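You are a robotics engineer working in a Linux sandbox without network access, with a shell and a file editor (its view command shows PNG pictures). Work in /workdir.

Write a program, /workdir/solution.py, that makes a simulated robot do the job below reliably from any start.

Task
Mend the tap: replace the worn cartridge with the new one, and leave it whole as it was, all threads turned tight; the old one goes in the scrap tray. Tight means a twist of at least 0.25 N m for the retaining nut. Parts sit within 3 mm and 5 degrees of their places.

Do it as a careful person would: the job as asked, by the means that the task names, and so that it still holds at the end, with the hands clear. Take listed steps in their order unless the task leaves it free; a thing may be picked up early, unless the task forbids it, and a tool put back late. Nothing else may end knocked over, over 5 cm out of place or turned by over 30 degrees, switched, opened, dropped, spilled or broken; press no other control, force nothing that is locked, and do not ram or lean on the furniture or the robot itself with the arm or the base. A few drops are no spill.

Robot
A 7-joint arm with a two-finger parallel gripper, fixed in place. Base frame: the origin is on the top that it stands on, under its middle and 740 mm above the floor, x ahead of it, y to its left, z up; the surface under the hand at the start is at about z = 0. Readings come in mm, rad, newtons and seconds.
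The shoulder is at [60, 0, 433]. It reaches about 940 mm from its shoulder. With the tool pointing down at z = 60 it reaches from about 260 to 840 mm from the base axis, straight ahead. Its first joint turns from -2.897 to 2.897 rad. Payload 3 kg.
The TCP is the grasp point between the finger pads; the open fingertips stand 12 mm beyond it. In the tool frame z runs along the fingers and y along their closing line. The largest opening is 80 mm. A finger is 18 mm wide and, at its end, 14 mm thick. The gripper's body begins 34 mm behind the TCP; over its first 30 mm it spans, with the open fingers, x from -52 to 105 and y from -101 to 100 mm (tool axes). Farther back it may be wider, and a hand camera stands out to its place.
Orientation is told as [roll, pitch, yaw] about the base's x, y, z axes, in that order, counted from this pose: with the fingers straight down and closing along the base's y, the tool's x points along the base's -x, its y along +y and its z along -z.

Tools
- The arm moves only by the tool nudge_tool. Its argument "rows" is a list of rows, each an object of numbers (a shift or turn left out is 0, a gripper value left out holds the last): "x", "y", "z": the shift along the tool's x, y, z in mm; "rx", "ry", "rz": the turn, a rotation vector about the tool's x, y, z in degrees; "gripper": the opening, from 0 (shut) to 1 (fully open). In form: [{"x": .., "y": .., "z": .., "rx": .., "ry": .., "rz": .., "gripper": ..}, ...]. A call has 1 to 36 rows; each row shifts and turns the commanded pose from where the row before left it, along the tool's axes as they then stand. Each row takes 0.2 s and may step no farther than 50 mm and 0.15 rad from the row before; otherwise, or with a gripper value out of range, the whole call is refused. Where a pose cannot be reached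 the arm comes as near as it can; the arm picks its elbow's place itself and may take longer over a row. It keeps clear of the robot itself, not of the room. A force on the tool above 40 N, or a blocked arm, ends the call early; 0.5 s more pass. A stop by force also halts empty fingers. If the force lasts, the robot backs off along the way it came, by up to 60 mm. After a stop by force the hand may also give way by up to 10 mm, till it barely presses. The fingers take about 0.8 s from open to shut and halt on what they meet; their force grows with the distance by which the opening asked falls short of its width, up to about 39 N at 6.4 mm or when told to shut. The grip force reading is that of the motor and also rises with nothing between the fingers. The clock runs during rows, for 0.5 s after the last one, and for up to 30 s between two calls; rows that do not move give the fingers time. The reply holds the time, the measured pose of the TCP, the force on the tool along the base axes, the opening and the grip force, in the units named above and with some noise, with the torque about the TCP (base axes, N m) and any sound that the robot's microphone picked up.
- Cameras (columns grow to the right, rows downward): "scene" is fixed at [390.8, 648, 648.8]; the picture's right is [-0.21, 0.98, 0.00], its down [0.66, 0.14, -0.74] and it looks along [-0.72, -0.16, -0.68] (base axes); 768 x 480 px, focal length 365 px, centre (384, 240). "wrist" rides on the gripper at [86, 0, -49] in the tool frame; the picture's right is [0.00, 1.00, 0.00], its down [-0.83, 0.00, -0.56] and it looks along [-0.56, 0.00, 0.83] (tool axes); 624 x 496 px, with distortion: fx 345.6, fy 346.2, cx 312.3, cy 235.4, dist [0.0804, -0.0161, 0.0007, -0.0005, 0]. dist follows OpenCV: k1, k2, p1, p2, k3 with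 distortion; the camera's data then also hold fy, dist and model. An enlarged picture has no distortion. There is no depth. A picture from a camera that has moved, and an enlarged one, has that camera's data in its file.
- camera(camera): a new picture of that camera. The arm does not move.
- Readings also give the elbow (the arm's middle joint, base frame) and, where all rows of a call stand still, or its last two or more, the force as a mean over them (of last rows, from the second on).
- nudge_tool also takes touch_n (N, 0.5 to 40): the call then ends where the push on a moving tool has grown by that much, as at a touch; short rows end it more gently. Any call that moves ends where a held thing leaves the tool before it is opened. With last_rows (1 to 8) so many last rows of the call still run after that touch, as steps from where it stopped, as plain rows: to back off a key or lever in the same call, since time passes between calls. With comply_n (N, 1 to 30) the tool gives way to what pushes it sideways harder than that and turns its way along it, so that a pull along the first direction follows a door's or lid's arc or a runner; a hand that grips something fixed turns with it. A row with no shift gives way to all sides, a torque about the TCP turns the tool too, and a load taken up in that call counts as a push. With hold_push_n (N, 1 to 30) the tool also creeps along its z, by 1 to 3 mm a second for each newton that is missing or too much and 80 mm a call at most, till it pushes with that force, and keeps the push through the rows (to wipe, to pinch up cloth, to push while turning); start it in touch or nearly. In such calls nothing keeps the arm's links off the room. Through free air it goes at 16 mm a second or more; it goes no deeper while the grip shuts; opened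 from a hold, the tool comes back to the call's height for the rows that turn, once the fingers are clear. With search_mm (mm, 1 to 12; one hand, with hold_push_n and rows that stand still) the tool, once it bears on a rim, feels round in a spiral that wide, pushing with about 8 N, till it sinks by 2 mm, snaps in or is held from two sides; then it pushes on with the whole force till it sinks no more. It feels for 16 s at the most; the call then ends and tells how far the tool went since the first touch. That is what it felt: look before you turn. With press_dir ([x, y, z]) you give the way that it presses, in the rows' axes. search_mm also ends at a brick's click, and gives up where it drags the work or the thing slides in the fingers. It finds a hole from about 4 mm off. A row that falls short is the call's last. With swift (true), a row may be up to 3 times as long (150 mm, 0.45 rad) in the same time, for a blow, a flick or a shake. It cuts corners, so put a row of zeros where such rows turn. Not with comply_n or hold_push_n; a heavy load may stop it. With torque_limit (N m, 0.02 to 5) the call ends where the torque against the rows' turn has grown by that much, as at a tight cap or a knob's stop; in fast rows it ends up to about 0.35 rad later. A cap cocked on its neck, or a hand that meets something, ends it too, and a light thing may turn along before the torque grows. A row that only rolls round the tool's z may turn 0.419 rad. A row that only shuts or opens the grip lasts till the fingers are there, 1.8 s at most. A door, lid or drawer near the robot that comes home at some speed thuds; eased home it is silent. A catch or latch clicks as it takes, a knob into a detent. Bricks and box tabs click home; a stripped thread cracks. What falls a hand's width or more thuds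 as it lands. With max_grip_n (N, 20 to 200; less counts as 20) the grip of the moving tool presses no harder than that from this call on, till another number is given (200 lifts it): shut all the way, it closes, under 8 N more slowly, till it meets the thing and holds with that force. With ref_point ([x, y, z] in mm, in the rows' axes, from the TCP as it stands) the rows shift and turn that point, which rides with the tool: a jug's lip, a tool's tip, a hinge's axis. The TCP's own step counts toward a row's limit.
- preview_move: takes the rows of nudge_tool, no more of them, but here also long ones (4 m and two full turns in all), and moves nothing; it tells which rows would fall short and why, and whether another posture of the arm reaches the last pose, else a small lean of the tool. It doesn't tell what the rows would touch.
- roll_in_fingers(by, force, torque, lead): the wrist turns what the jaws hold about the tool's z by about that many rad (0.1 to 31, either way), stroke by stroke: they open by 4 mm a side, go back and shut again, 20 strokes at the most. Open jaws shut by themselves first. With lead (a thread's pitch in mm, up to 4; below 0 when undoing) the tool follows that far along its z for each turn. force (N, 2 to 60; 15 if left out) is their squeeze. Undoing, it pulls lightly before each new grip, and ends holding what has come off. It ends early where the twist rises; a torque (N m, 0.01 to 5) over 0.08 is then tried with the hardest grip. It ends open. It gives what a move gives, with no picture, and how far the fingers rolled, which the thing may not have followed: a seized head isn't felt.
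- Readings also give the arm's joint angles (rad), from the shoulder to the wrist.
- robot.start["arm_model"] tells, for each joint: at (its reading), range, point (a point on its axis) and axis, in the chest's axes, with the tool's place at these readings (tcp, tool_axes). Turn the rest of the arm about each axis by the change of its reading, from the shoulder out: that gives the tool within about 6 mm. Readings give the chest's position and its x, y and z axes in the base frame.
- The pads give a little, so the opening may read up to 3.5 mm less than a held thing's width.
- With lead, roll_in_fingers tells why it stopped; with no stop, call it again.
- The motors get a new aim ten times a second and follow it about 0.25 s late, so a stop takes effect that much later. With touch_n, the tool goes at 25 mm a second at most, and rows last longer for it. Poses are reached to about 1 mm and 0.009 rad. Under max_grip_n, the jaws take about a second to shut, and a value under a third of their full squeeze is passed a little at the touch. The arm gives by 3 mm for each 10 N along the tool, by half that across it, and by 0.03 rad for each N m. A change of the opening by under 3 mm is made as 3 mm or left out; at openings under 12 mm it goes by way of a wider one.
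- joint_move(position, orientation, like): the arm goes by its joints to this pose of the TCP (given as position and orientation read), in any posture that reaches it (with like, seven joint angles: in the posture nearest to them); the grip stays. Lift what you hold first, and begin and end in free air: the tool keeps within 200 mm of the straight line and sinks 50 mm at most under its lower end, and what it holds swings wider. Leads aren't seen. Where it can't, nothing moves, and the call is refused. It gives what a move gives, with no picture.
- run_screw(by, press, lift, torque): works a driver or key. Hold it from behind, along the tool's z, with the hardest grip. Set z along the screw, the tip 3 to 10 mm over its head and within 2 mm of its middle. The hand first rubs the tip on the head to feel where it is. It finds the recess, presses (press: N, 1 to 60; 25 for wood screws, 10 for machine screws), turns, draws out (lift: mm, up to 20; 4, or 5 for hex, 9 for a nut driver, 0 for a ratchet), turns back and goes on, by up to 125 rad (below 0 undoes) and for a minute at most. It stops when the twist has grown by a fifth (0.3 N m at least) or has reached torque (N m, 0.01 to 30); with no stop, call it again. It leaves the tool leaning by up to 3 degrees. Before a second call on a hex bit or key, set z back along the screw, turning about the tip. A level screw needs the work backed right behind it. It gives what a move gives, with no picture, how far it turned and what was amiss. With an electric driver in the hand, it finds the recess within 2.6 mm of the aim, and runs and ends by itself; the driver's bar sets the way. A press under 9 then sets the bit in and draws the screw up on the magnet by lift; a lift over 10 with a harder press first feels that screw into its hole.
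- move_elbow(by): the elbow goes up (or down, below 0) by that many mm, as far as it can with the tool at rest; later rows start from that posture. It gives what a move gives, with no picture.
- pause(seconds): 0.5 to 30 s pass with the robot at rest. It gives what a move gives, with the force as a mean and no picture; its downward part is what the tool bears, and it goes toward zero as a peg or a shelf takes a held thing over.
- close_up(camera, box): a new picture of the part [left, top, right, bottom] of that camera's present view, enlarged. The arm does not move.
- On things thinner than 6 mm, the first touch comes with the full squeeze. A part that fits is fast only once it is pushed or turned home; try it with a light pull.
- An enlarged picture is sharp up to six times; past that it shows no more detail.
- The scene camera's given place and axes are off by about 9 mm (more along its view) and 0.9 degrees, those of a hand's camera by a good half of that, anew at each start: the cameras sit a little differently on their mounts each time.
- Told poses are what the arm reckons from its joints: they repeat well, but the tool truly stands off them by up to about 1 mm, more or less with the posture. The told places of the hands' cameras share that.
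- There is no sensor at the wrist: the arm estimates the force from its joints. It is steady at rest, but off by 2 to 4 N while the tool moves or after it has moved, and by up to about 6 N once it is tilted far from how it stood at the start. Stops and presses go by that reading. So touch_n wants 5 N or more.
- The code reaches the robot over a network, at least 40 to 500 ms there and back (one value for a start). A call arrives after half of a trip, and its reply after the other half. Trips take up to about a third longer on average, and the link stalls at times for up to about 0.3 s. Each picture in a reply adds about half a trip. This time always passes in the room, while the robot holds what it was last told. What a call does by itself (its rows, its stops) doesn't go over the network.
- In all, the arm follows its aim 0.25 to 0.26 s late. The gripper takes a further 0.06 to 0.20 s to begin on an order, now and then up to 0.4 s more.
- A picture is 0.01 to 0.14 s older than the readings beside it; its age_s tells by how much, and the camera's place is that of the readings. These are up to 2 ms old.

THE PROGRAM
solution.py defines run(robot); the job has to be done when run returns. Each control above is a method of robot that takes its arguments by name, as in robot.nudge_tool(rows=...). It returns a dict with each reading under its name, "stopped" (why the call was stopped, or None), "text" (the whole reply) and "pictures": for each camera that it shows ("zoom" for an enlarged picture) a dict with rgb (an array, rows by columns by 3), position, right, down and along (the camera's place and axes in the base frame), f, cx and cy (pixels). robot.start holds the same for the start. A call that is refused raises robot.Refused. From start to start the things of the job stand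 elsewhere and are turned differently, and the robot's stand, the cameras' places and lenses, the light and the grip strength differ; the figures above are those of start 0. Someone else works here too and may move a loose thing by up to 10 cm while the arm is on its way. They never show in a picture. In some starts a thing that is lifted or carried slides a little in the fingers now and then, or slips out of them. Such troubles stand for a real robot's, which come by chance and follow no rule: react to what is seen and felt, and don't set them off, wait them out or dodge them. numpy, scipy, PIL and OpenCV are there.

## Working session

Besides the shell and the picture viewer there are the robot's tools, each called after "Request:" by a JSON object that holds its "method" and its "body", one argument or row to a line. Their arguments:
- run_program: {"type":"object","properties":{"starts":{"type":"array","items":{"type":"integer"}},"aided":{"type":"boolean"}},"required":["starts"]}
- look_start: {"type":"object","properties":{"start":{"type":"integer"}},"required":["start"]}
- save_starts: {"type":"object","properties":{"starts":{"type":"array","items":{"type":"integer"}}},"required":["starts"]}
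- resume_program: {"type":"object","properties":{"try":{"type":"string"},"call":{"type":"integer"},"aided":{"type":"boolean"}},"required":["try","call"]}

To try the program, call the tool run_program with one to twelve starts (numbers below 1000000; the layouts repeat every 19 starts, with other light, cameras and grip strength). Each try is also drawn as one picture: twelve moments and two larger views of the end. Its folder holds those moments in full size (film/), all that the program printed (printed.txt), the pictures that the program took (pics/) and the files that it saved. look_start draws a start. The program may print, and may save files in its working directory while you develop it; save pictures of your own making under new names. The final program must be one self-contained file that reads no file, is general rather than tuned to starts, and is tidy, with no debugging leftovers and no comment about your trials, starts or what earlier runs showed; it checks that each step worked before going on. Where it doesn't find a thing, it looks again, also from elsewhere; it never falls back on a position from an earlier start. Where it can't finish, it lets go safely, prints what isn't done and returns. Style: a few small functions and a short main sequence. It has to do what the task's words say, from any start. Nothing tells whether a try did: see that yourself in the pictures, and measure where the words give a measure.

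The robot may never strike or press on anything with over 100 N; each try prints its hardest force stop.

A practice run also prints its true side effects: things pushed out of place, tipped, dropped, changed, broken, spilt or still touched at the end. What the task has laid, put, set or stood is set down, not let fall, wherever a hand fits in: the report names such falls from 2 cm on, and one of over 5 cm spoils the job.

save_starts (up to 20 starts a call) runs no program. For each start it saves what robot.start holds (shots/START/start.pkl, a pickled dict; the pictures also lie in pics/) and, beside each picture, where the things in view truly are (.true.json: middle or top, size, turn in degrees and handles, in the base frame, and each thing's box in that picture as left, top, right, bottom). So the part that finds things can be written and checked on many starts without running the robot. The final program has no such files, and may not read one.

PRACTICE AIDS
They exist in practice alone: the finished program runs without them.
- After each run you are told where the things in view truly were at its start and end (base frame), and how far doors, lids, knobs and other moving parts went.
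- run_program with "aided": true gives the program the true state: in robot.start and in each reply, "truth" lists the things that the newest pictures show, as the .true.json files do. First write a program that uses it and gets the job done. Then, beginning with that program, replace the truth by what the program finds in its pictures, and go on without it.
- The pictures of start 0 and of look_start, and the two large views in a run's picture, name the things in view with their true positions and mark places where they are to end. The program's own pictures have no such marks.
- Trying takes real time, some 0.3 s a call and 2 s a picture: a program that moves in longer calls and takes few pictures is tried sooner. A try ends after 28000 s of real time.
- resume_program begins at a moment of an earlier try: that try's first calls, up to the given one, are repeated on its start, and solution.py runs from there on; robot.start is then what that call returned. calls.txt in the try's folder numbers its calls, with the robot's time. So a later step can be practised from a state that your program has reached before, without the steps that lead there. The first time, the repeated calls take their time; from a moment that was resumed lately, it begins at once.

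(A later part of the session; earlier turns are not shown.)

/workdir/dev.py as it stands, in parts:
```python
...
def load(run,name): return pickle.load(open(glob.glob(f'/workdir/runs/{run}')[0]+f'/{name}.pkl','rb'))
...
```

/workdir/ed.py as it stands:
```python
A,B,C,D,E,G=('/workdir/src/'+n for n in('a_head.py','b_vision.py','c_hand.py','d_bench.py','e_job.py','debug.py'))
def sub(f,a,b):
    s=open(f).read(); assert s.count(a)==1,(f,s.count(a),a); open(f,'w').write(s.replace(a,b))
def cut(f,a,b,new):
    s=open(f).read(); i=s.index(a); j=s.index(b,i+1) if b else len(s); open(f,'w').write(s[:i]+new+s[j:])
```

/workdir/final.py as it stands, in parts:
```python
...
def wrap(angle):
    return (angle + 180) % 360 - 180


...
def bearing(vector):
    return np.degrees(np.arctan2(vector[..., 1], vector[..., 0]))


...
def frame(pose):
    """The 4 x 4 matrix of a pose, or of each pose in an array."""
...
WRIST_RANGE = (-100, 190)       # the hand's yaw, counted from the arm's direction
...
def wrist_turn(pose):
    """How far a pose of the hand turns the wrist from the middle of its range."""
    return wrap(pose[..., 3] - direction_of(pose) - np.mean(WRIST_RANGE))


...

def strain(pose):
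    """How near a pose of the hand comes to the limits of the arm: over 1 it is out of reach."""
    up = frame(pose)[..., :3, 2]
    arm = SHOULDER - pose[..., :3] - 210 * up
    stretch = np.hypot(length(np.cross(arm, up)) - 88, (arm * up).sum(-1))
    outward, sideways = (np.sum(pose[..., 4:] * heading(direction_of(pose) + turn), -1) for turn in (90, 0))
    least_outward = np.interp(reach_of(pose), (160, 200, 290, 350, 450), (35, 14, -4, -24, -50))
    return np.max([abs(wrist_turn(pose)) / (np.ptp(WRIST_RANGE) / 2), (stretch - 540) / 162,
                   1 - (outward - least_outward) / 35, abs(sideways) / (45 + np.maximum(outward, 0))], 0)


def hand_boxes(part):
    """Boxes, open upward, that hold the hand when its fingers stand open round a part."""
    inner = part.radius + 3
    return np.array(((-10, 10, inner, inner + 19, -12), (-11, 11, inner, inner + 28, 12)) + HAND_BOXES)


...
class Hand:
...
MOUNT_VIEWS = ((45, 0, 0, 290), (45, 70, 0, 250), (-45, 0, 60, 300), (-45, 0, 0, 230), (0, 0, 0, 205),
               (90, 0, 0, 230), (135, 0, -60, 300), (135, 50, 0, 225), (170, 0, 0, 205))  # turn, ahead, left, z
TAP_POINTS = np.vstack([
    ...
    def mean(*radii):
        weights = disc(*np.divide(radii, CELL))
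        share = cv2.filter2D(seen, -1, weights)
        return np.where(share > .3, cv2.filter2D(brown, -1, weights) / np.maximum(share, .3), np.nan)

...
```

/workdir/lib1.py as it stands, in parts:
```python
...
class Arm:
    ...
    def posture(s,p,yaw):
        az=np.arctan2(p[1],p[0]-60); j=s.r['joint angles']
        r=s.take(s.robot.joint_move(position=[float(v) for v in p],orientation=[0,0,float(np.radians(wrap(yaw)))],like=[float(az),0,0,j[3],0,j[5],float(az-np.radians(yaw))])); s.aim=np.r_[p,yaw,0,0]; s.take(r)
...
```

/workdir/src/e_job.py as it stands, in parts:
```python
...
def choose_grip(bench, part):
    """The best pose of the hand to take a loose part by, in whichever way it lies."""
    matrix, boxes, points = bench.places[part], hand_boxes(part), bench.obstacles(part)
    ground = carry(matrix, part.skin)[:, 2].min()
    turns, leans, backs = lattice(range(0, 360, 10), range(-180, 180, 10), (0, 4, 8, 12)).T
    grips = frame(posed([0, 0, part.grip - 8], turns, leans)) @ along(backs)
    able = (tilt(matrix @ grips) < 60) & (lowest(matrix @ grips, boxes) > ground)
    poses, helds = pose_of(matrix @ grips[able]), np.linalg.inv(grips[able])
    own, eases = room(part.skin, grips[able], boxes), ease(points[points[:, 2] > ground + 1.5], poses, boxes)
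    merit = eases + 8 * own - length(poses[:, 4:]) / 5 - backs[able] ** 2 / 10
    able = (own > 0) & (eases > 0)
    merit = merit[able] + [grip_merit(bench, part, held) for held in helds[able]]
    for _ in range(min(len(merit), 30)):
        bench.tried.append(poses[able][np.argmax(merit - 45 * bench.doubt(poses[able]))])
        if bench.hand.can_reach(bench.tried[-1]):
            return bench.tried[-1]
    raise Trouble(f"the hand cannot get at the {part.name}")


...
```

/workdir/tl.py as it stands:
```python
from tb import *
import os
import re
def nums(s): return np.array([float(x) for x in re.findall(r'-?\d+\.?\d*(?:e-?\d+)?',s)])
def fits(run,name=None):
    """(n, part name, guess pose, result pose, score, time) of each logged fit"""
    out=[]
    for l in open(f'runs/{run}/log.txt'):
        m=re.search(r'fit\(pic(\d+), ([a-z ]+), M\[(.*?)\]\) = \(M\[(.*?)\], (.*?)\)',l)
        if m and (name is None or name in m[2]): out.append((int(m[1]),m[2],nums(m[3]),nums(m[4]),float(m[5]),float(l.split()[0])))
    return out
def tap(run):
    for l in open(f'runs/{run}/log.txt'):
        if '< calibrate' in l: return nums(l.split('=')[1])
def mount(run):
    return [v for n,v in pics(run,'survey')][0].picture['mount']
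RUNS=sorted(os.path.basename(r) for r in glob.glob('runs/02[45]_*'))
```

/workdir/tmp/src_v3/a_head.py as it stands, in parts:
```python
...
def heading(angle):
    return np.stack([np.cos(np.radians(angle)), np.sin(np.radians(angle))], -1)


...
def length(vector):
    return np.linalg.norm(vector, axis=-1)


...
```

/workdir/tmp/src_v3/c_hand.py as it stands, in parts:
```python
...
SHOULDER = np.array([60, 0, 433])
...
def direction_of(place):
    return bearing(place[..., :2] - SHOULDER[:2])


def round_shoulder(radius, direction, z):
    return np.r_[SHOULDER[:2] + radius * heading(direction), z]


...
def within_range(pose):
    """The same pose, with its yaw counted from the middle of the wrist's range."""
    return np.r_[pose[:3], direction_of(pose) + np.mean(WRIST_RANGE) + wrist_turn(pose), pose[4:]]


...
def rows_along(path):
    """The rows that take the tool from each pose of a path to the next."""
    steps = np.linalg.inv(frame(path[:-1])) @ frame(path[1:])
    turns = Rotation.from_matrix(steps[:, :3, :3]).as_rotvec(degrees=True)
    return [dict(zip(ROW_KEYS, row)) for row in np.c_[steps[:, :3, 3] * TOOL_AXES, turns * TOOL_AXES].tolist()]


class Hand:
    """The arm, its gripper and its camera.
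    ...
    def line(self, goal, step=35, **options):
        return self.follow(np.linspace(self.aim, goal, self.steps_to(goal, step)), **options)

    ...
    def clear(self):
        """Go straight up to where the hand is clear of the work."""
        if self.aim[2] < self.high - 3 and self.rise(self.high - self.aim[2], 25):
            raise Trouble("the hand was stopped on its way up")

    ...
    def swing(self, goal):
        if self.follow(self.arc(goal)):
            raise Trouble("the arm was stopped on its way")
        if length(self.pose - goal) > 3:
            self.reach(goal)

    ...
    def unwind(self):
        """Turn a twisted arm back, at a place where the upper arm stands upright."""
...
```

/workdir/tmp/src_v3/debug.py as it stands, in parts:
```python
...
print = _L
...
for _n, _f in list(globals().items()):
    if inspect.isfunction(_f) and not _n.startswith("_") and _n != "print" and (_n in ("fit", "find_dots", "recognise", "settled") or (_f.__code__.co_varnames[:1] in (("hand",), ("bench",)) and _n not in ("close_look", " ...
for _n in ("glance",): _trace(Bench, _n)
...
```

View /workdir/runs/031_start80/film.png

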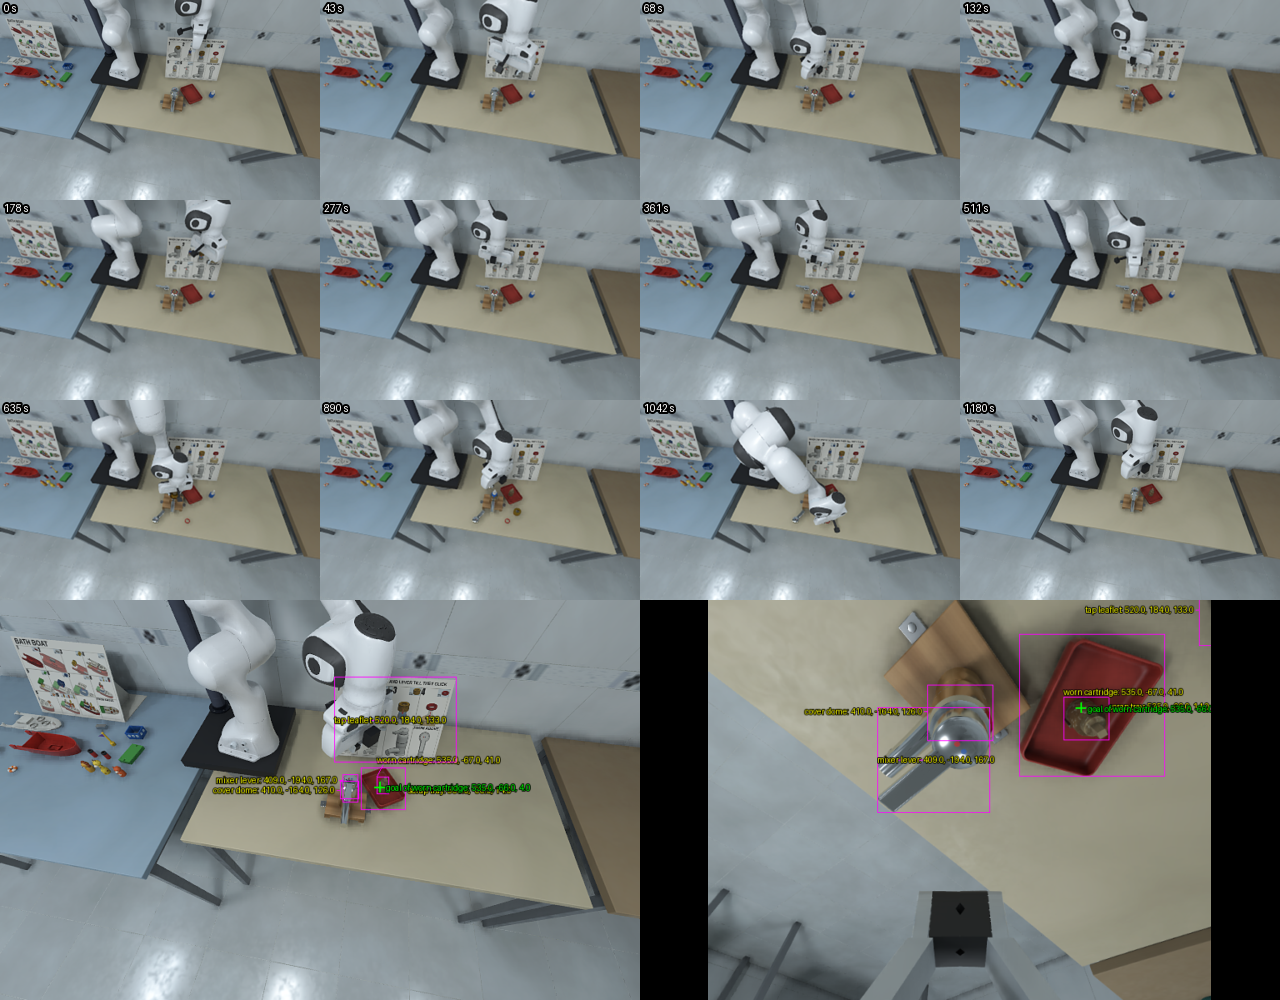

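```bash
cd /workdir && sed -n 76,82p runs/031_start80/calls.txt | cut -c1-400; grep -h "hardest press" runs/*/log.txt | grep -o "hardest press[^}]*" | sort | uniq -c;  grep -l "hardest press" runs/*/log.txt; grep -c "blocked" runs/031_start80/log.txt
```

```text
76 140.0 s close_up
77 156.2 s preview_move
78 157.7 s nudge_tool
79 159.4 s nudge_tool
80 163.4 s nudge_tool
81 164.9 s nudge_tool
82 166.7 s nudge_tool
    394 hardest press of base, tr': '119 N'
     59 hardest press of base, tr': '58 N'
runs/022_start46/log.txt
runs/031_start80/log.txt
4
```

```bash
cd /workdir && python3 - <<'EOF'
import pickle,glob,numpy as np
f=sorted(glob.glob('shots/*/start.pkl'))[0]; s=pickle.load(open(f,'rb')); print(f, s['joint angles'], s['elbow'], s['position']); print(s['arm_model'])
EOF
./lq 031_start72 900 960 200 | grep -v "grip_merit" | head -40
```

```text
shots/0/start.pkl [1.885, -0.096, 0.159, 2.227, 0.017, 1.011, 2.033] [31.9, 44.0, 754.9] [-172.9, 452.7, 413.3]
{'at': [1.88408, -0.09529, 0.15917, 2.22669, 0.01728, 1.00985, 2.03278], 'range': [[-2.86234, 2.86234], [-1.72788, 1.72788], [-2.86234, 2.86234], [0.10472, 3.03687], [-2.86234, 2.86234], [-0.57596, 3.12414], [-3.64774, 2.07694]], 'point': [[60.0, 0.0, 0.0], [60.0, 0.0, 0.0], [69.3, -28.6, 314.6], [31.8, 44.5, 322.4], [-134.0, 374.0, 187.6], [-134.0, 374.0, 187.6], [-173.2, 452.7, 80.6]], 'axis': [[0.0, 0.0, 1.0], [-0.9513, -0.3082, 0.0], [0.0293, -0.0906, 0.9955], [-0.8906, -0.4545, -0.0151], [-0.3775, 0.7575, -0.5326], [-0.8949, -0.4463, -0.0005], [0.0008, -0.0005, -1.0]], 'slides': [False, False, False, False, False, False, False], 'tcp': [-173.1, 452.7, -19.4], 'tool_axes': [[-1.0, -0.0007, -0.0008], [-0.0007, 1.0, -0.0005], [0.0008, -0.0005, -1.0]]}
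 901.7 < fit((pic435, pic437), dome = (3.47, M[300.19 603.92 103.97 134.94 0. 0. ])
 901.7 > do(lever)
 901.7 > examine(lever, [430.07 480.6 0. ])
 913.5 < recognise(pic446, lever, [430.07 480.6 0. ]) = (2.01, M[434.08 476.5 21.79 -63.72 -26.72 84.98]) cpu 15
 913.5 > pick_up(lever)
 913.5 #447 preview ok
 913.5 < choose_grip(lever) = [ 442.15 480.44 29.17 -165.63 -18.42 24.89]
 935.3 < fit((pic451), lever = (3.41, M[434.83 476.66 22.23 -63.24 -27.44 84.75])
 946.2 > insert(lever)
 946.2 #457 pic | lever [479.0, 468.0, 216.0] y113 t91 z185.0
 946.2 < fit((pic457), lever = (2.96, M[455.27 491.4 220.11 -61.05 -30.89 84.67])
 946.2 < fit((pic457), lever = (2.96, M[455.31 491.28 220.07 -60.77 -31.36 84.4 ])
 946.2 < fit((pic457), lever = (2.98, M[455.1 490.96 219.75 -60.51 -31.84 83.56])
 946.2 < fit((pic457), lever = (2.99, M[455.19 490.85 219.71 -60.24 -32.24 83.29])
 946.2 < measure(lever) = True M[ 3.39 0.61 -19.64 111.34 2.61 -60.83]
 946.2 !! the lever does not lie right in the fingers.
 948.7 < fit((pic459), lever = (2.92, M[455.38 491.29 220.1 -60.91 -31.2 84.79])
 948.7 < fit((pic459), lever = (2.94, M[455.26 490.73 219.73 -59.98 -32.6 83.55])
 948.7 < fit((pic459), lever = (2.94, M[455.39 491.06 219.96 -60.51 -31.85 84.22])
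 948.7 < fit((pic459), lever = (2.95, M[455.26 490.61 219.62 -59.89 -32.85 83.11])
 948.7 < measure(lever) = True M[ 3.45 0.66 -19.59 111.45 2.85 -61.01]
 948.7 #460 preview ok
 948.7 #461 preview ok
 948.7 #462 preview ok
 948.7 #463 preview ok
 948.7 < choose_spot(lever, arr) = ([ 85. 555. 0.], _) cpu 5
```

```bash
cd /workdir && sed -i 's/"in_tray")))/"in_tray", "grip_merit", "fit_in_hand")))/' src/debug.py && sed -i "s/\"q3 %.1f\" % j\[2\], /\"q3 %.1f e%d\" % (j[2], (np.array(r[\"elbow\"]) - SHOULDER)[:2] @ heading(direction_of(np.array(r[\"position\"])) + 90)), /" src/debug.py && cat > exp32.py <<'EOF'
import pickle
def run(robot):
    hand=Hand(robot); D=[]; last={}
    rd=hand.read
    def read(r): last.update(r); rd(r)
    hand.read=read
    d=float(direction_of(hand.pose)); d=d-25
    def side(): return float((np.array(last['elbow'])-SHOULDER)[:2]@heading(direction_of(np.array(last['position']))+90))
    def pose(r,z,w,lean): return np.r_[round_shoulder(r,d,z),d+45+w,lean*heading(d+90)]
    hand.swing(within_range(pose(450,300,0,0)))
    pv=robot.preview_move(rows=rows_along([hand.aim,pose(290,235,0,0)])); print({k:str(v)[:300] for k,v in pv.items() if k!='pictures'})
    for z,lean in ((235,0),(300,0),(235,12),(235,25)):
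      for w in (-135,-90,-45,0,45,90,135):
        try:
            hand.clear(); hand.unwind(); hand.swing(pose(440,z,w,lean))
            for r in range(420,150,-20):
                hand.line(pose(r,z,w,lean)); D.append((z,lean,w,r,side(),last['elbow'],last['joint angles'],last['position']))
                if abs(side())>170 or length(hand.pose-pose(r,z,w,lean))>5: break
            hand.line(pose(440,z,w,lean)); D.append((z,lean,w,440,side(),last['elbow'],last['joint angles'],last['position']))
        except Trouble as e: print(z,lean,w,e)
        pickle.dump(D,open('D.pkl','wb'))
EOF
cat src/a_head.py src/b_vision.py src/c_hand.py exp32.py > solution.py
```

```text
(no output)
```

Request:
{"method": "run_program", "body": {
  "starts": [10],
  "aided": true
}}

```text
start 10: the program ran to its end; ended at 527 s after 400 calls; force stops 0; side effects: none; picture: runs/032_start10/film.png
truly, at the start (base frame, mm): new cartridge middle [293.0, -473.0, 37.0], turned 16.0 degrees; cover dome middle [209.0, -300.0, 126.0], turned -45.0 degrees; mixer lever middle [188.0, -321.0, 167.0], turned -45.0 degrees; scrap tray top [475.0, -407.0, 4.0], turned -129.0 degrees
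truly, at the end (base frame, mm): new cartridge middle [293.0, -473.0, 37.0], turned 16.0 degrees; cover dome middle [209.0, -300.0, 126.0], turned -45.0 degrees; mixer lever middle [188.0, -321.0, 167.0], turned -45.0 degrees; worn cartridge middle [208.0, -301.0, 129.0], turned -45.0 degrees; scrap tray top [475.0, -407.0, 4.0], turned -129.0 degrees
{'stopped': 'None', 'text': 'every row is in reach', 'every row is in reach': '', 'truth': "[{'name': 'new cartridge', 'centre': [293.0, -473.0, 37.0], 'size': [35.0, 38.0, 74.0], 'yaw': 16.0, 'tilt': 0, 'foot_top_z': [0.0, 74.0]}, {'name': 'cover dome', 'centre': [209.0, -300.0, 126.0], 'size': [56.0, 56.0, 44.0], 'yaw': -45.0, 'tilt': 0, 'foot_top_z': [104.0, 149.0]}, {'name': 'mixer lev"}
```

```bash
cd /workdir && python3 - <<'EOF'
import pickle,numpy as np,itertools
D=pickle.load(open('runs/032_start10/D.pkl','rb'))
for k,g in itertools.groupby(D,lambda x:x[:3]):
    g=list(g); print(k,' '.join(f"{x[3]}:{x[4]:.0f}/{x[6][3]:.2f}" for x in g[::1] if x[3] in(420,360,440) or x[3]<=340))
EOF
```

```text
(235, 0, -135) 420:1/2.67 360:-13/2.85 340:-17/2.91 320:-21/2.97 300:-34/3.03 280:-116/3.03 440:43/2.59
(235, 0, -90) 420:7/2.67 360:-70/2.83 340:-83/2.89 320:-94/2.95 300:-107/3.00 280:-128/3.04 260:-128/3.03 440:58/2.59
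(235, 0, -45) 420:9/2.67 360:-78/2.83 340:-90/2.88 320:-105/2.94 300:-114/2.99 280:-129/3.03 260:-128/3.03 440:-59/2.59
(235, 0, 0) 420:1/2.67 360:-17/2.85 340:-23/2.91 320:-27/2.97 300:-35/3.03 280:-127/3.03 440:57/2.58
(235, 0, 45) 420:6/2.67 360:-67/2.83 340:-80/2.89 320:-91/2.94 300:-100/3.00 280:-125/3.03 440:56/2.59
(235, 0, 90) 420:0/2.67 360:-13/2.85 340:-13/2.91 320:-17/2.97 300:-34/3.03 280:-64/3.03 440:16/2.60
(235, 0, 135) 420:3/2.67 360:-42/2.85 340:-53/2.90 320:-63/2.96 300:-72/3.02 280:-129/3.04 260:-130/3.04 440:53/2.58
(300, 0, -135) 420:-19/2.64 360:-29/2.82 340:-33/2.88 320:-37/2.94 300:-37/3.00 280:-120/3.03 260:-120/3.03 440:-39/2.57
(300, 0, -90) 420:-61/2.63 360:-98/2.80 340:-106/2.86 320:-116/2.92 300:-120/2.97 280:-125/3.03 260:-125/3.03 440:-41/2.57
(300, 0, -45) 420:-66/2.63 360:-104/2.80 340:-113/2.86 320:-118/2.92 300:-118/2.97 280:-123/3.03 260:-122/3.03 440:-41/2.57
(300, 0, 0) 420:-66/2.63 360:-105/2.80 340:-114/2.86 320:-117/2.92 300:-118/2.97 280:-123/3.03 260:-124/3.03 440:-36/2.57
(300, 0, 45) 420:-58/2.63 360:-95/2.80 340:-105/2.86 320:-112/2.92 300:-119/2.97 280:-125/3.03 260:-124/3.03 440:-44/2.57
(300, 0, 90) 420:-69/2.63 360:-109/2.80 340:-118/2.85 320:-118/2.91 300:-119/2.97 280:-123/3.03 260:-123/3.03 440:-43/2.57
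(300, 0, 135) 420:-72/2.63 360:-112/2.80 340:-118/2.86 320:-120/2.91 300:-115/2.97 280:-120/3.03 260:-120/3.03 440:-45/2.57
(235, 12, -135) 420:35/2.51 360:-32/2.71 340:-52/2.77 320:-70/2.83 300:-84/2.88 280:-95/2.94 260:-104/3.00 240:166/3.03 220:265/3.03 440:-35/2.44
(235, 12, -90) 420:-10/2.52 360:9/2.71 340:15/2.77 320:20/2.84 300:31/2.90 280:37/2.96 260:41/3.02 240:169/3.02 220:271/3.03 440:-34/2.44
(235, 12, -45) 420:-12/2.52 360:10/2.71 340:22/2.77 320:29/2.83 300:37/2.90 280:43/2.96 260:49/3.01 240:171/3.02 440:-34/2.44
(235, 12, 0) 420:-13/2.52 360:12/2.71 340:19/2.77 320:33/2.83 300:41/2.89 280:47/2.96 260:53/3.01 240:173/3.03 440:-35/2.45
(235, 12, 45) 420:-14/2.52 360:12/2.71 340:21/2.77 320:29/2.83 300:36/2.90 280:47/2.95 260:52/3.01 240:173/3.03 440:-35/2.44
(235, 12, 90) 420:-16/2.52 360:15/2.71 340:23/2.77 320:32/2.83 300:40/2.90 280:46/2.96 260:52/3.01 240:175/3.03 440:-35/2.44
(235, 12, 135) 420:-13/2.52 360:12/2.71 340:20/2.77 320:33/2.83 300:40/2.89 280:47/2.95 260:53/3.01 240:157/3.03 220:157/3.03 440:-31/2.44
(235, 25, -135) 420:-14/2.34 360:-3/2.55 340:0/2.61 320:4/2.68 300:7/2.74 280:15/2.80 260:19/2.86 240:23/2.92 220:27/2.98 200:93/3.04 180:248/3.03 440:-41/2.26
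(235, 25, -90) 420:-25/2.34 360:-6/2.55 340:0/2.61 320:7/2.67 300:14/2.74 280:25/2.80 260:32/2.86 240:39/2.92 220:45/2.98 200:93/3.04 180:248/3.03 440:-41/2.27
(235, 25, -45) 420:-26/2.35 360:-7/2.54 340:0/2.61 320:7/2.67 300:20/2.74 280:28/2.80 260:36/2.86 240:43/2.92 220:56/2.98 200:94/3.04 180:248/3.03 440:-41/2.27
(235, 25, 0) 420:-32/2.34 360:-8/2.55 340:1/2.61 320:9/2.68 300:17/2.73 280:26/2.80 260:34/2.86 240:45/2.92 220:52/2.98 200:84/3.03 180:246/3.03 440:-40/2.27
(235, 25, 45) 420:-35/2.35 360:-9/2.54 340:1/2.61 320:10/2.67 300:20/2.74 280:29/2.80 260:37/2.86 240:50/2.92 220:57/2.98 200:99/3.03 180:252/3.03 440:-40/2.27
(235, 25, 90) 420:-31/2.34 360:-8/2.54 340:0/2.61 320:9/2.68 300:18/2.74 280:31/2.80 260:40/2.86 240:47/2.92 220:58/2.98 200:90/3.03 180:249/3.03 440:-41/2.27
(235, 25, 135) 420:-28/2.34 360:-7/2.55 340:0/2.61 320:8/2.68 300:15/2.74 280:28/2.80 260:37/2.86 240:44/2.92 220:50/2.98 200:97/3.03 180:179/3.03 440:-42/2.26
```

```bash
cd /workdir && cat > exp33.py <<'EOF'
import pickle
def run(robot):
    hand=Hand(robot); D=[]; last={}
    rd=hand.read
    def read(r): last.update(r); rd(r)
    hand.read=read
    d=57.
    def side(): return float((np.array(last['elbow'])-SHOULDER)[:2]@heading(direction_of(np.array(last['position']))+90))
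    def pose(r,z,w,lean,s=0): return np.r_[round_shoulder(r,d,z),d+45+w,lean*heading(d+90)+s*heading(d)]
    hand.swing(within_range(pose(450,330,0,0)))
    for r,lean,s in ((312,0,0),(330,0,0),(360,0,0),(280,10,0),(245,20,0),(205,30,0),(330,0,25),(330,0,-25),(400,-25,0),(280,15,30)):
      for w in (-120,0,120):
        try:
            hand.clear(); hand.swing(pose(420,300,w,0)); 
            if abs(hand.joints[2])>.6: hand.unwind()
            hand.swing(pose(420,235,w,0)); hand.swing(pose(r,235,w,lean,s))
            for z in (235,195,155,115,75,45,115,175,235):
                hand.line(pose(r,z,w,lean,s)); D.append((r,lean,s,w,z,side(),last['elbow'],last['joint angles'],length(hand.pose-pose(r,z,w,lean,s))))
                if abs(side())>190: break
        except Trouble as e: print(r,lean,w,e)
        pickle.dump(D,open('D.pkl','wb'))
EOF
cat src/a_head.py src/b_vision.py src/c_hand.py exp33.py > solution.py
```

```text
(no output)
```

Request:
{"method": "run_program", "body": {
  "starts": [15],
  "aided": true
}}

```text
start 15: the program ran to its end; ended at 549 s after 317 calls; force stops 0; side effects: none; picture: runs/033_start15/film.png
truly, at the start (base frame, mm): new cartridge middle [48.0, 361.0, 37.0], turned -103.0 degrees; cover dome middle [301.0, 604.0, 126.0], turned -135.0 degrees; mixer lever middle [280.0, 625.0, 167.0], turned -135.0 degrees; scrap tray top [197.0, 444.0, 4.0], turned 145.0 degrees; tap leaflet middle [479.0, 269.0, 133.0], turned -139.0 degrees; scrap tray middle [197.0, 444.0, 14.0], turned 145.0 degrees
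truly, at the end (base frame, mm): new cartridge middle [48.0, 361.0, 37.0], turned -103.0 degrees; cover dome middle [301.0, 604.0, 126.0], turned -135.0 degrees; mixer lever middle [280.0, 625.0, 167.0], turned -135.0 degrees; scrap tray top [197.0, 444.0, 4.0], turned 145.0 degrees; scrap tray middle [197.0, 444.0, 14.0], turned 145.0 degrees; tap leaflet middle [505.0, 257.0, 133.0], turned -133.0 degrees
330 0 -120 the hand was stopped on its way up
330 0 0 the hand was stopped on its way up
330 0 120 the hand was stopped on its way up
400 -25 -120 the hand was stopped on its way up
400 -25 0 the hand was stopped on its way up
```

```bash
cd /workdir && python3 - <<'EOF'
import pickle,numpy as np,itertools
D=pickle.load(open('runs/033_start15/D.pkl','rb'))
for k,g in itertools.groupby(D,lambda x:x[:4]):
    g=list(g); print(k,'q4 %.2f'%max(x[7][3] for x in g),' '.join(f"{x[5]:.0f}/{x[7][2]:.1f}{'!' if x[8]>4 else ''}" for x in g))
EOF
```

```text
(312, 0, 0, -120) q4 3.00 10/0.1 5/0.1 -8/0.1 -5/-0.0 1/-0.1 4/-0.1 -3/-0.0 1/0.2 14/0.2
(312, 0, 0, 0) q4 3.00 -15/-0.2 -7/-0.2 8/-0.1 6/0.1 -4/0.1 -8/0.1 5/0.1 0/-0.2 -29/-0.3
(312, 0, 0, 120) q4 3.00 -42/-0.5 -19/-0.5 25/-0.3 18/0.1 -4/0.2 -16/0.2 14/0.1 -0/-0.5 -42/-0.4
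(330, 0, 0, -120) q4 2.95 13/0.2 5/0.2 -10/0.1 -6/-0.0 1/-0.1 1/-0.1 -8/-0.0 -3/0.2 18/0.2
(330, 0, 0, 0) q4 2.95 1/0.0 0/0.0 -0/0.0 -1/-0.0 -0/-0.0 0/-0.0 -1/-0.0 -1/0.1 -0/-0.0
(330, 0, 0, 120) q4 2.94 -23/-0.3 -7/-0.3 17/-0.2 14/0.0 -0/0.1 -7/0.1 17/0.0 7/-0.4 -34/-0.4
(360, 0, 0, -120) q4 2.85 9/0.2 -1/0.2 -6/0.1 -5/0.0 -2/-0.0 -2/-0.0 -6/0.0 -3/0.1 6/0.1
(360, 0, 0, 0) q4 2.86 -2/-0.1 1/-0.0 2/-0.0 2/0.0 1/0.0 -1/0.0 6/-0.0 4/-0.1 -4/-0.1
(360, 0, 0, 120) q4 2.85 -17/-0.3 1/-0.3 25/-0.3 23/-0.0 11/0.1 3/0.1 20/-0.0 13/-0.3 -23/-0.4
(280, 10, 0, -120) q4 2.98 6/0.1 3/0.1 -1/0.1 -5/0.0 -4/-0.0 -1/-0.0 -8/0.0 2/0.1 9/0.1
(280, 10, 0, 0) q4 2.98 -21/-0.2 -11/-0.2 4/-0.2 16/-0.1 11/0.0 8/0.0! 15/-0.1 -4/-0.2 -26/-0.3
(280, 10, 0, 120) q4 2.98 -39/-0.4 -21/-0.4 8/-0.4 32/-0.2 30/-0.0 20/0.1 33/-0.2 -10/-0.5 -52/-0.5
(245, 20, 0, -120) q4 2.97 10/0.1 5/0.1 -1/0.1 -9/0.1 -11/0.0 -10/0.0 -10/0.1 3/0.1 14/0.1
(245, 20, 0, 0) q4 2.97 -16/-0.2 -9/-0.2 2/-0.2 12/-0.1 13/-0.1! 13/-0.1! 12/-0.1 -4/-0.1 -19/-0.2
(245, 20, 0, 120) q4 2.97 -53/-0.5 -31/-0.5 7/-0.5 41/-0.4 57/-0.2 52/-0.1 45/-0.4 -16/-0.6 -64/-0.6
(205, 30, 0, -120) q4 2.97 1/0.0 1/0.0 -0/0.0 -2/0.0 2/-0.0! 2/-0.0! 1/-0.0 0/-0.0 -1/-0.0
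(205, 30, 0, 0) q4 2.98 -27/-0.3 -14/-0.3 3/-0.3 25/-0.2 29/-0.2! 29/-0.2! 25/-0.2 -8/-0.3 -29/-0.3
(205, 30, 0, 120) q4 2.98 -40/-0.4 -22/-0.4 5/-0.4 30/-0.4! 30/-0.4! 30/-0.4! 30/-0.4! -12/-0.5 -46/-0.4
(330, 0, 25, -120) q4 2.87 -5/-0.0 -7/-0.0 -8/0.0 -11/0.0 -18/0.1 -19/0.1 -10/0.0 -7/-0.0 -4/-0.0
(330, 0, 25, 0) q4 2.87 -12/-0.1 -8/-0.1 -2/-0.1 0/-0.1 2/-0.1 -0/-0.0 1/-0.1 -5/-0.1 -10/-0.1
(330, 0, 25, 120) q4 2.87 -20/-0.3 -61/-1.4 -120/-2.0 -170/-2.2! -170/-2.2! -170/-2.2! -170/-2.2! -171/-2.2! -171/-2.2!
(400, -25, 0, 120) q4 2.96 43/-1.5 99/-1.1 45/-0.5 1/-0.0! -0/-0.0! 1/-0.0! 1/-0.0! 1/-0.0 -0/-0.0
(280, 15, 30, -120) q4 2.84 19/0.4 -12/0.4 -44/0.4 -73/0.4 -100/0.4 -115/0.4 -74/0.4 -27/0.5 19/0.4
(280, 15, 30, 0) q4 2.84 11/0.3 -13/0.3 -38/0.3 -62/0.3 -84/0.3 -98/0.3 -64/0.4 -26/0.4 13/0.4
(280, 15, 30, 120) q4 2.87 6/0.2 -13/0.2 -61/0.7 -108/0.6 -154/0.6 -178/0.5 -154/0.8 -93/1.3 -110/2.0
```

```bash
cd /workdir && export OMP_NUM_THREADS=1 && python3 - <<'EOF'
from ed import *
cut(C,'def strain(pose):','def hand_boxes','''def posture(pose):
    """With the elbow up: the wrist's distance from the shoulder, and its bend and turn, at a pose of the hand."""
    matrix = frame(pose)
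    wrist = over_hand = pose[..., :3] + 210 * matrix[..., :3, 2] - SHOULDER
    for _ in range(5):
        stretch = length(wrist)
        dip = np.arccos(np.clip((stretch ** 2 + 393 ** 2 - 327 ** 2) / (786 * stretch), -1, 1)) - np.arcsin(wrist[..., 2] / stretch) + .21
        forearm = np.append(heading(bearing(wrist)) * np.cos(dip)[..., None], -np.sin(dip)[..., None], -1)
        in_hand = np.einsum("...i,...ij", forearm, matrix[..., :3, :3])
        wrist = over_hand - 88 * np.einsum("...ij,...j", matrix[..., :3, :2], heading(bearing(in_hand)))
    return stretch, np.degrees(np.arccos(-in_hand[..., 2].clip(-1, 1))), wrap(-bearing(in_hand) - np.mean(WRIST_RANGE))


def strain(pose):
    """How near a pose of the hand comes to the limits of the arm: past 1 the arm swings its elbow out, or falls short."""
    stretch, bend, turn = posture(pose)
    roll = wrap(turn - wrist_turn(pose))
    return np.max([(stretch - 540) / 162, (315 - stretch) / 100, (60 - bend) / 45, (bend - 120) / 50,
                   abs(turn) / (np.ptp(WRIST_RANGE) / 2), abs(roll) / 70], 0)


''')
sub(D,"(90, 0, 0, 230), (135, 0, -60, 300), (135, 50, 0, 225)","(90, 50, 0, 225), (135, 0, -60, 300), (135, 0, 0, 230)")
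sub(E,"range(-180, 180, 10), (0, 4, 8, 12)","(-5, 5, *range(-180, 180, 10)), (0, 4, 8, 12)")
EOF
cat > t39.py <<'EOF'
from tl import *
import itertools
d=57.
def pose(r,z,w,lean,s=0): return np.r_[round_shoulder(r,d,z),d+45+w,lean*heading(d+90)+s*heading(d)]
D=pickle.load(open('runs/033_start15/D.pkl','rb'))
for k,g in itertools.groupby(D,lambda x:x[:4]):
    g=list(g); r,lean,s,w=k; o=[]
    for x in g[:1]+g[3:4]:
        p=pose(r,x[4],w,lean,s); st,b,t=posture(p); q=x[7]
        q4=np.pi+.467-np.arccos((326.6**2+392.8**2-st**2)/(2*326.6*392.8))
        o.append('q4 %.2f/%.2f q6 %.0f/%.0f q7 %.0f/%.0f strain %.2f e%d'%(q4,q[3],b,np.degrees(q[5]),t,-np.degrees(q[6])-45,strain(p),x[5]))
    print(k,' | '.join(o))
EOF
python3 t39.py | awk 'NR%3!=2 || NR>17'; cat t28.py
```

```text
(312, 0, 0, -120) q4 3.00/3.00 q6 25/24 q7 -120/-117 strain 0.91 e9 | q4 2.39/2.92 q6 15/-5 q7 -120/-127 strain 1.00 e-4
(312, 0, 0, 120) q4 3.00/2.99 q6 25/25 q7 120/108 strain 0.91 e-41 | q4 2.39/2.88 q6 15/-3 q7 120/147 strain 1.00 e18
(330, 0, 0, -120) q4 2.95/2.95 q6 25/24 q7 -120/-116 strain 0.83 e12 | q4 2.33/2.87 q6 17/-2 q7 -120/-130 strain 0.95 e-5
(330, 0, 0, 120) q4 2.95/2.94 q6 25/25 q7 120/114 strain 0.83 e-23 | q4 2.33/2.86 q6 17/-1 q7 120/136 strain 0.95 e14
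(360, 0, 0, -120) q4 2.85/2.85 q6 25/25 q7 -120/-118 strain 0.83 e8 | q4 2.79/2.79 q6 2/1 q7 -120/-126 strain 1.30 e-5
(360, 0, 0, 120) q4 2.85/2.85 q6 25/25 q7 120/115 strain 0.83 e-17 | q4 2.79/2.77 q6 2/2 q7 120/139 strain 1.30 e23
(280, 10, 0, -120) q4 2.98/2.98 q6 38/37 q7 -120/-119 strain 0.84 e6 | q4 2.93/2.93 q6 9/8 q7 -120/-124 strain 1.13 e-5
(280, 10, 0, 120) q4 2.98/2.98 q6 38/38 q7 120/112 strain 0.84 e-39 | q4 2.93/2.91 q6 9/10 q7 120/136 strain 1.13 e31
(245, 20, 0, -120) q4 2.97/2.97 q6 49/48 q7 -120/-118 strain 0.83 e10 | q4 2.92/2.92 q6 21/20 q7 -120/-123 strain 0.87 e-9
(245, 20, 0, 120) q4 2.97/2.97 q6 49/49 q7 120/110 strain 0.83 e-52 | q4 2.92/2.91 q6 21/22 q7 120/133 strain 0.87 e41
(205, 30, 0, -120) q4 2.97/2.97 q6 59/58 q7 -120/-120 strain 0.83 e0 | q4 2.92/2.92 q6 31/30 q7 -120/-121 strain 0.83 e-2
(205, 30, 0, 120) q4 2.97/2.97 q6 59/59 q7 120/113 strain 0.83 e-40 | q4 2.92/2.93 q6 31/33 q7 120/128 strain 0.83 e30
(330, 0, 25, -120) q4 2.86/2.86 q6 38/37 q7 -76/-76 strain 0.63 e-4 | q4 2.71/2.71 q6 26/26 q7 -47/-47 strain 1.04 e-11
(330, 0, 25, 0) q4 2.86/2.87 q6 38/37 q7 44/43 strain 0.63 e-11 | q4 2.71/2.71 q6 26/27 q7 73/74 strain 1.04 e0
(330, 0, 25, 120) q4 2.86/2.87 q6 38/36 q7 164/161 strain 1.13 e-19 | q4 2.71/2.83 q6 26/9 q7 -167/139 strain 1.15 e-169
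(400, -25, 0, 120) q4 2.97/2.85 q6 14/-19 q7 -60/68 strain 2.57 e43 | q4 2.44/2.86 q6 9/-33 q7 -60/120 strain 2.57 e1
(280, 15, 30, -120) q4 2.84/2.84 q6 54/56 q7 -82/-79 strain 0.57 e19 | q4 2.75/2.77 q6 37/32 q7 -65/-72 strain 0.79 e-73
(280, 15, 30, 0) q4 2.84/2.84 q6 54/56 q7 38/40 strain 0.54 e11 | q4 2.75/2.77 q6 37/33 q7 55/50 strain 0.79 e-61
(280, 15, 30, 120) q4 2.84/2.84 q6 54/55 q7 158/159 strain 1.09 e5 | q4 2.75/2.79 q6 37/28 q7 175/160 strain 1.21 e-108
from t26 import *
from scipy.spatial import cKDTree
R=RUNS+sorted(os.path.basename(r) for r in glob.glob('runs/026*'))
def rest(part,kind,xy,yaw,rng):
    if kind=='up': M=frame(posed([0,0,0],yaw))
    elif kind=='down': M=frame(posed([0,0,0],yaw,176 if part is LEVER else 180))
    else:
        sg=rng.choice([-1,1]); roll=(90*sg-10*sg) if part is LEVER else rng.uniform(-120,120)+180
        M=frame(posed([0,0,0],yaw,90 if kind=='side' else 119))@frame(posed([0,0,0],roll))
    M[:3,3]=np.r_[xy-M[:2,2]*part.height/2,-carry(M,part.skin)[:,2].min()]
    return M
CASES=[(LEVER,'up'),(LEVER,'down'),(LEVER,'side'),(LEVER,'119'),(DOME,'up'),(DOME,'down'),(DOME,'side'),(RING,'up'),(NUT,'up'),(NUT,'down'),(NUT,'side'),(NEW,'up'),(NEW,'side'),(NEW,'side')]
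def job(i):
    rng=np.random.default_rng(i); run=R[rng.integers(len(R))]; b=bench_of(run); part,kind=CASES[i%len(CASES)]
    for p in PARTS[:min(PARTS.index(part),4)]:
        b.hand.held=along(-p.grip)@frame(posed([0,0,0],180)); spot,yaw=choose_spot(b,p,b.free_spots(p)); b.places[p]=frame(posed(spot,yaw+180))
    if part is NEW: b.places.pop(WORN,None)
    P=b.obstacles(part); tree=cKDTree(P[:,:2])
    while 1:
        xy=b.tap[:2]+rng.uniform(45,240)*heading(rng.uniform(0,360)); M=rest(part,kind,xy,rng.uniform(0,360),rng)
        loc=carry(np.linalg.inv(frame(b.tap)),np.r_[xy,0]); g=30 if abs(loc[0])<50 and abs(loc[1])<63 else 0
        if (abs(carry(np.linalg.inv(frame(b.tray)),np.r_[xy,0]))[:2]<[70,50]).all(): g=4
        if loc[0]>200 or reach_of(xy)<170 or (abs(xy-[-27,47])<180).all(): continue
        M[2,3]+=g; S=carry(M,part.skin); Q=P[P[:,2]>g+1]
        if cKDTree(Q[:,:2]).query(S[:,:2])[0].min()>4: break
    b.places[part]=M; out='%d %s %s %s d%d g%d r%d:'%(i,run[9:],part.name[-5:],kind,length(xy-b.tap[:2]),g,reach_of(xy)); t0=time.time()
    try:
        for k in range(5):
            b.tried.clear(); gr=choose_grip(b,part); h=b.hand.held=np.linalg.inv(frame(gr))@b.places[part]
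            out+=' grip L%d a%d'%(tilt(frame(gr)),tilt(h))
            if fits_for_tap(b,part,h): return 'OK '+out+' %.0fs'%(time.time()-t0)
            spot,yaw=choose_spot(b,part,b.free_spots(part)); M=frame(bringing(part,h,spot,yaw))@h; t=tilt(M); out+=' put t%d d%d'%(t,length(spot-b.tap[:3]))
            if t<45: M=frame(posed(spot,pose_of(M)[3]))
            elif t<135:
                M[:3,:3]=Rotation.from_rotvec(np.cross([0,0,1],M[:3,2])/np.sin(np.radians(t))*(90-t),degrees=True).as_matrix()@M[:3,:3]; M[2,3]-=carry(M,part.skin)[:,2].min()
            b.places[part]=M
        return 'LOOP '+out
    except Trouble as e: return 'FAIL '+out+' '+str(e)[:14]
if __name__=='__main__':
    from multiprocessing import Pool
    I=[int(a) for a in sys.argv[1:]] or range(140)
    with Pool(2) as p: print('\n'.join(p.map(job,I,1)))
```

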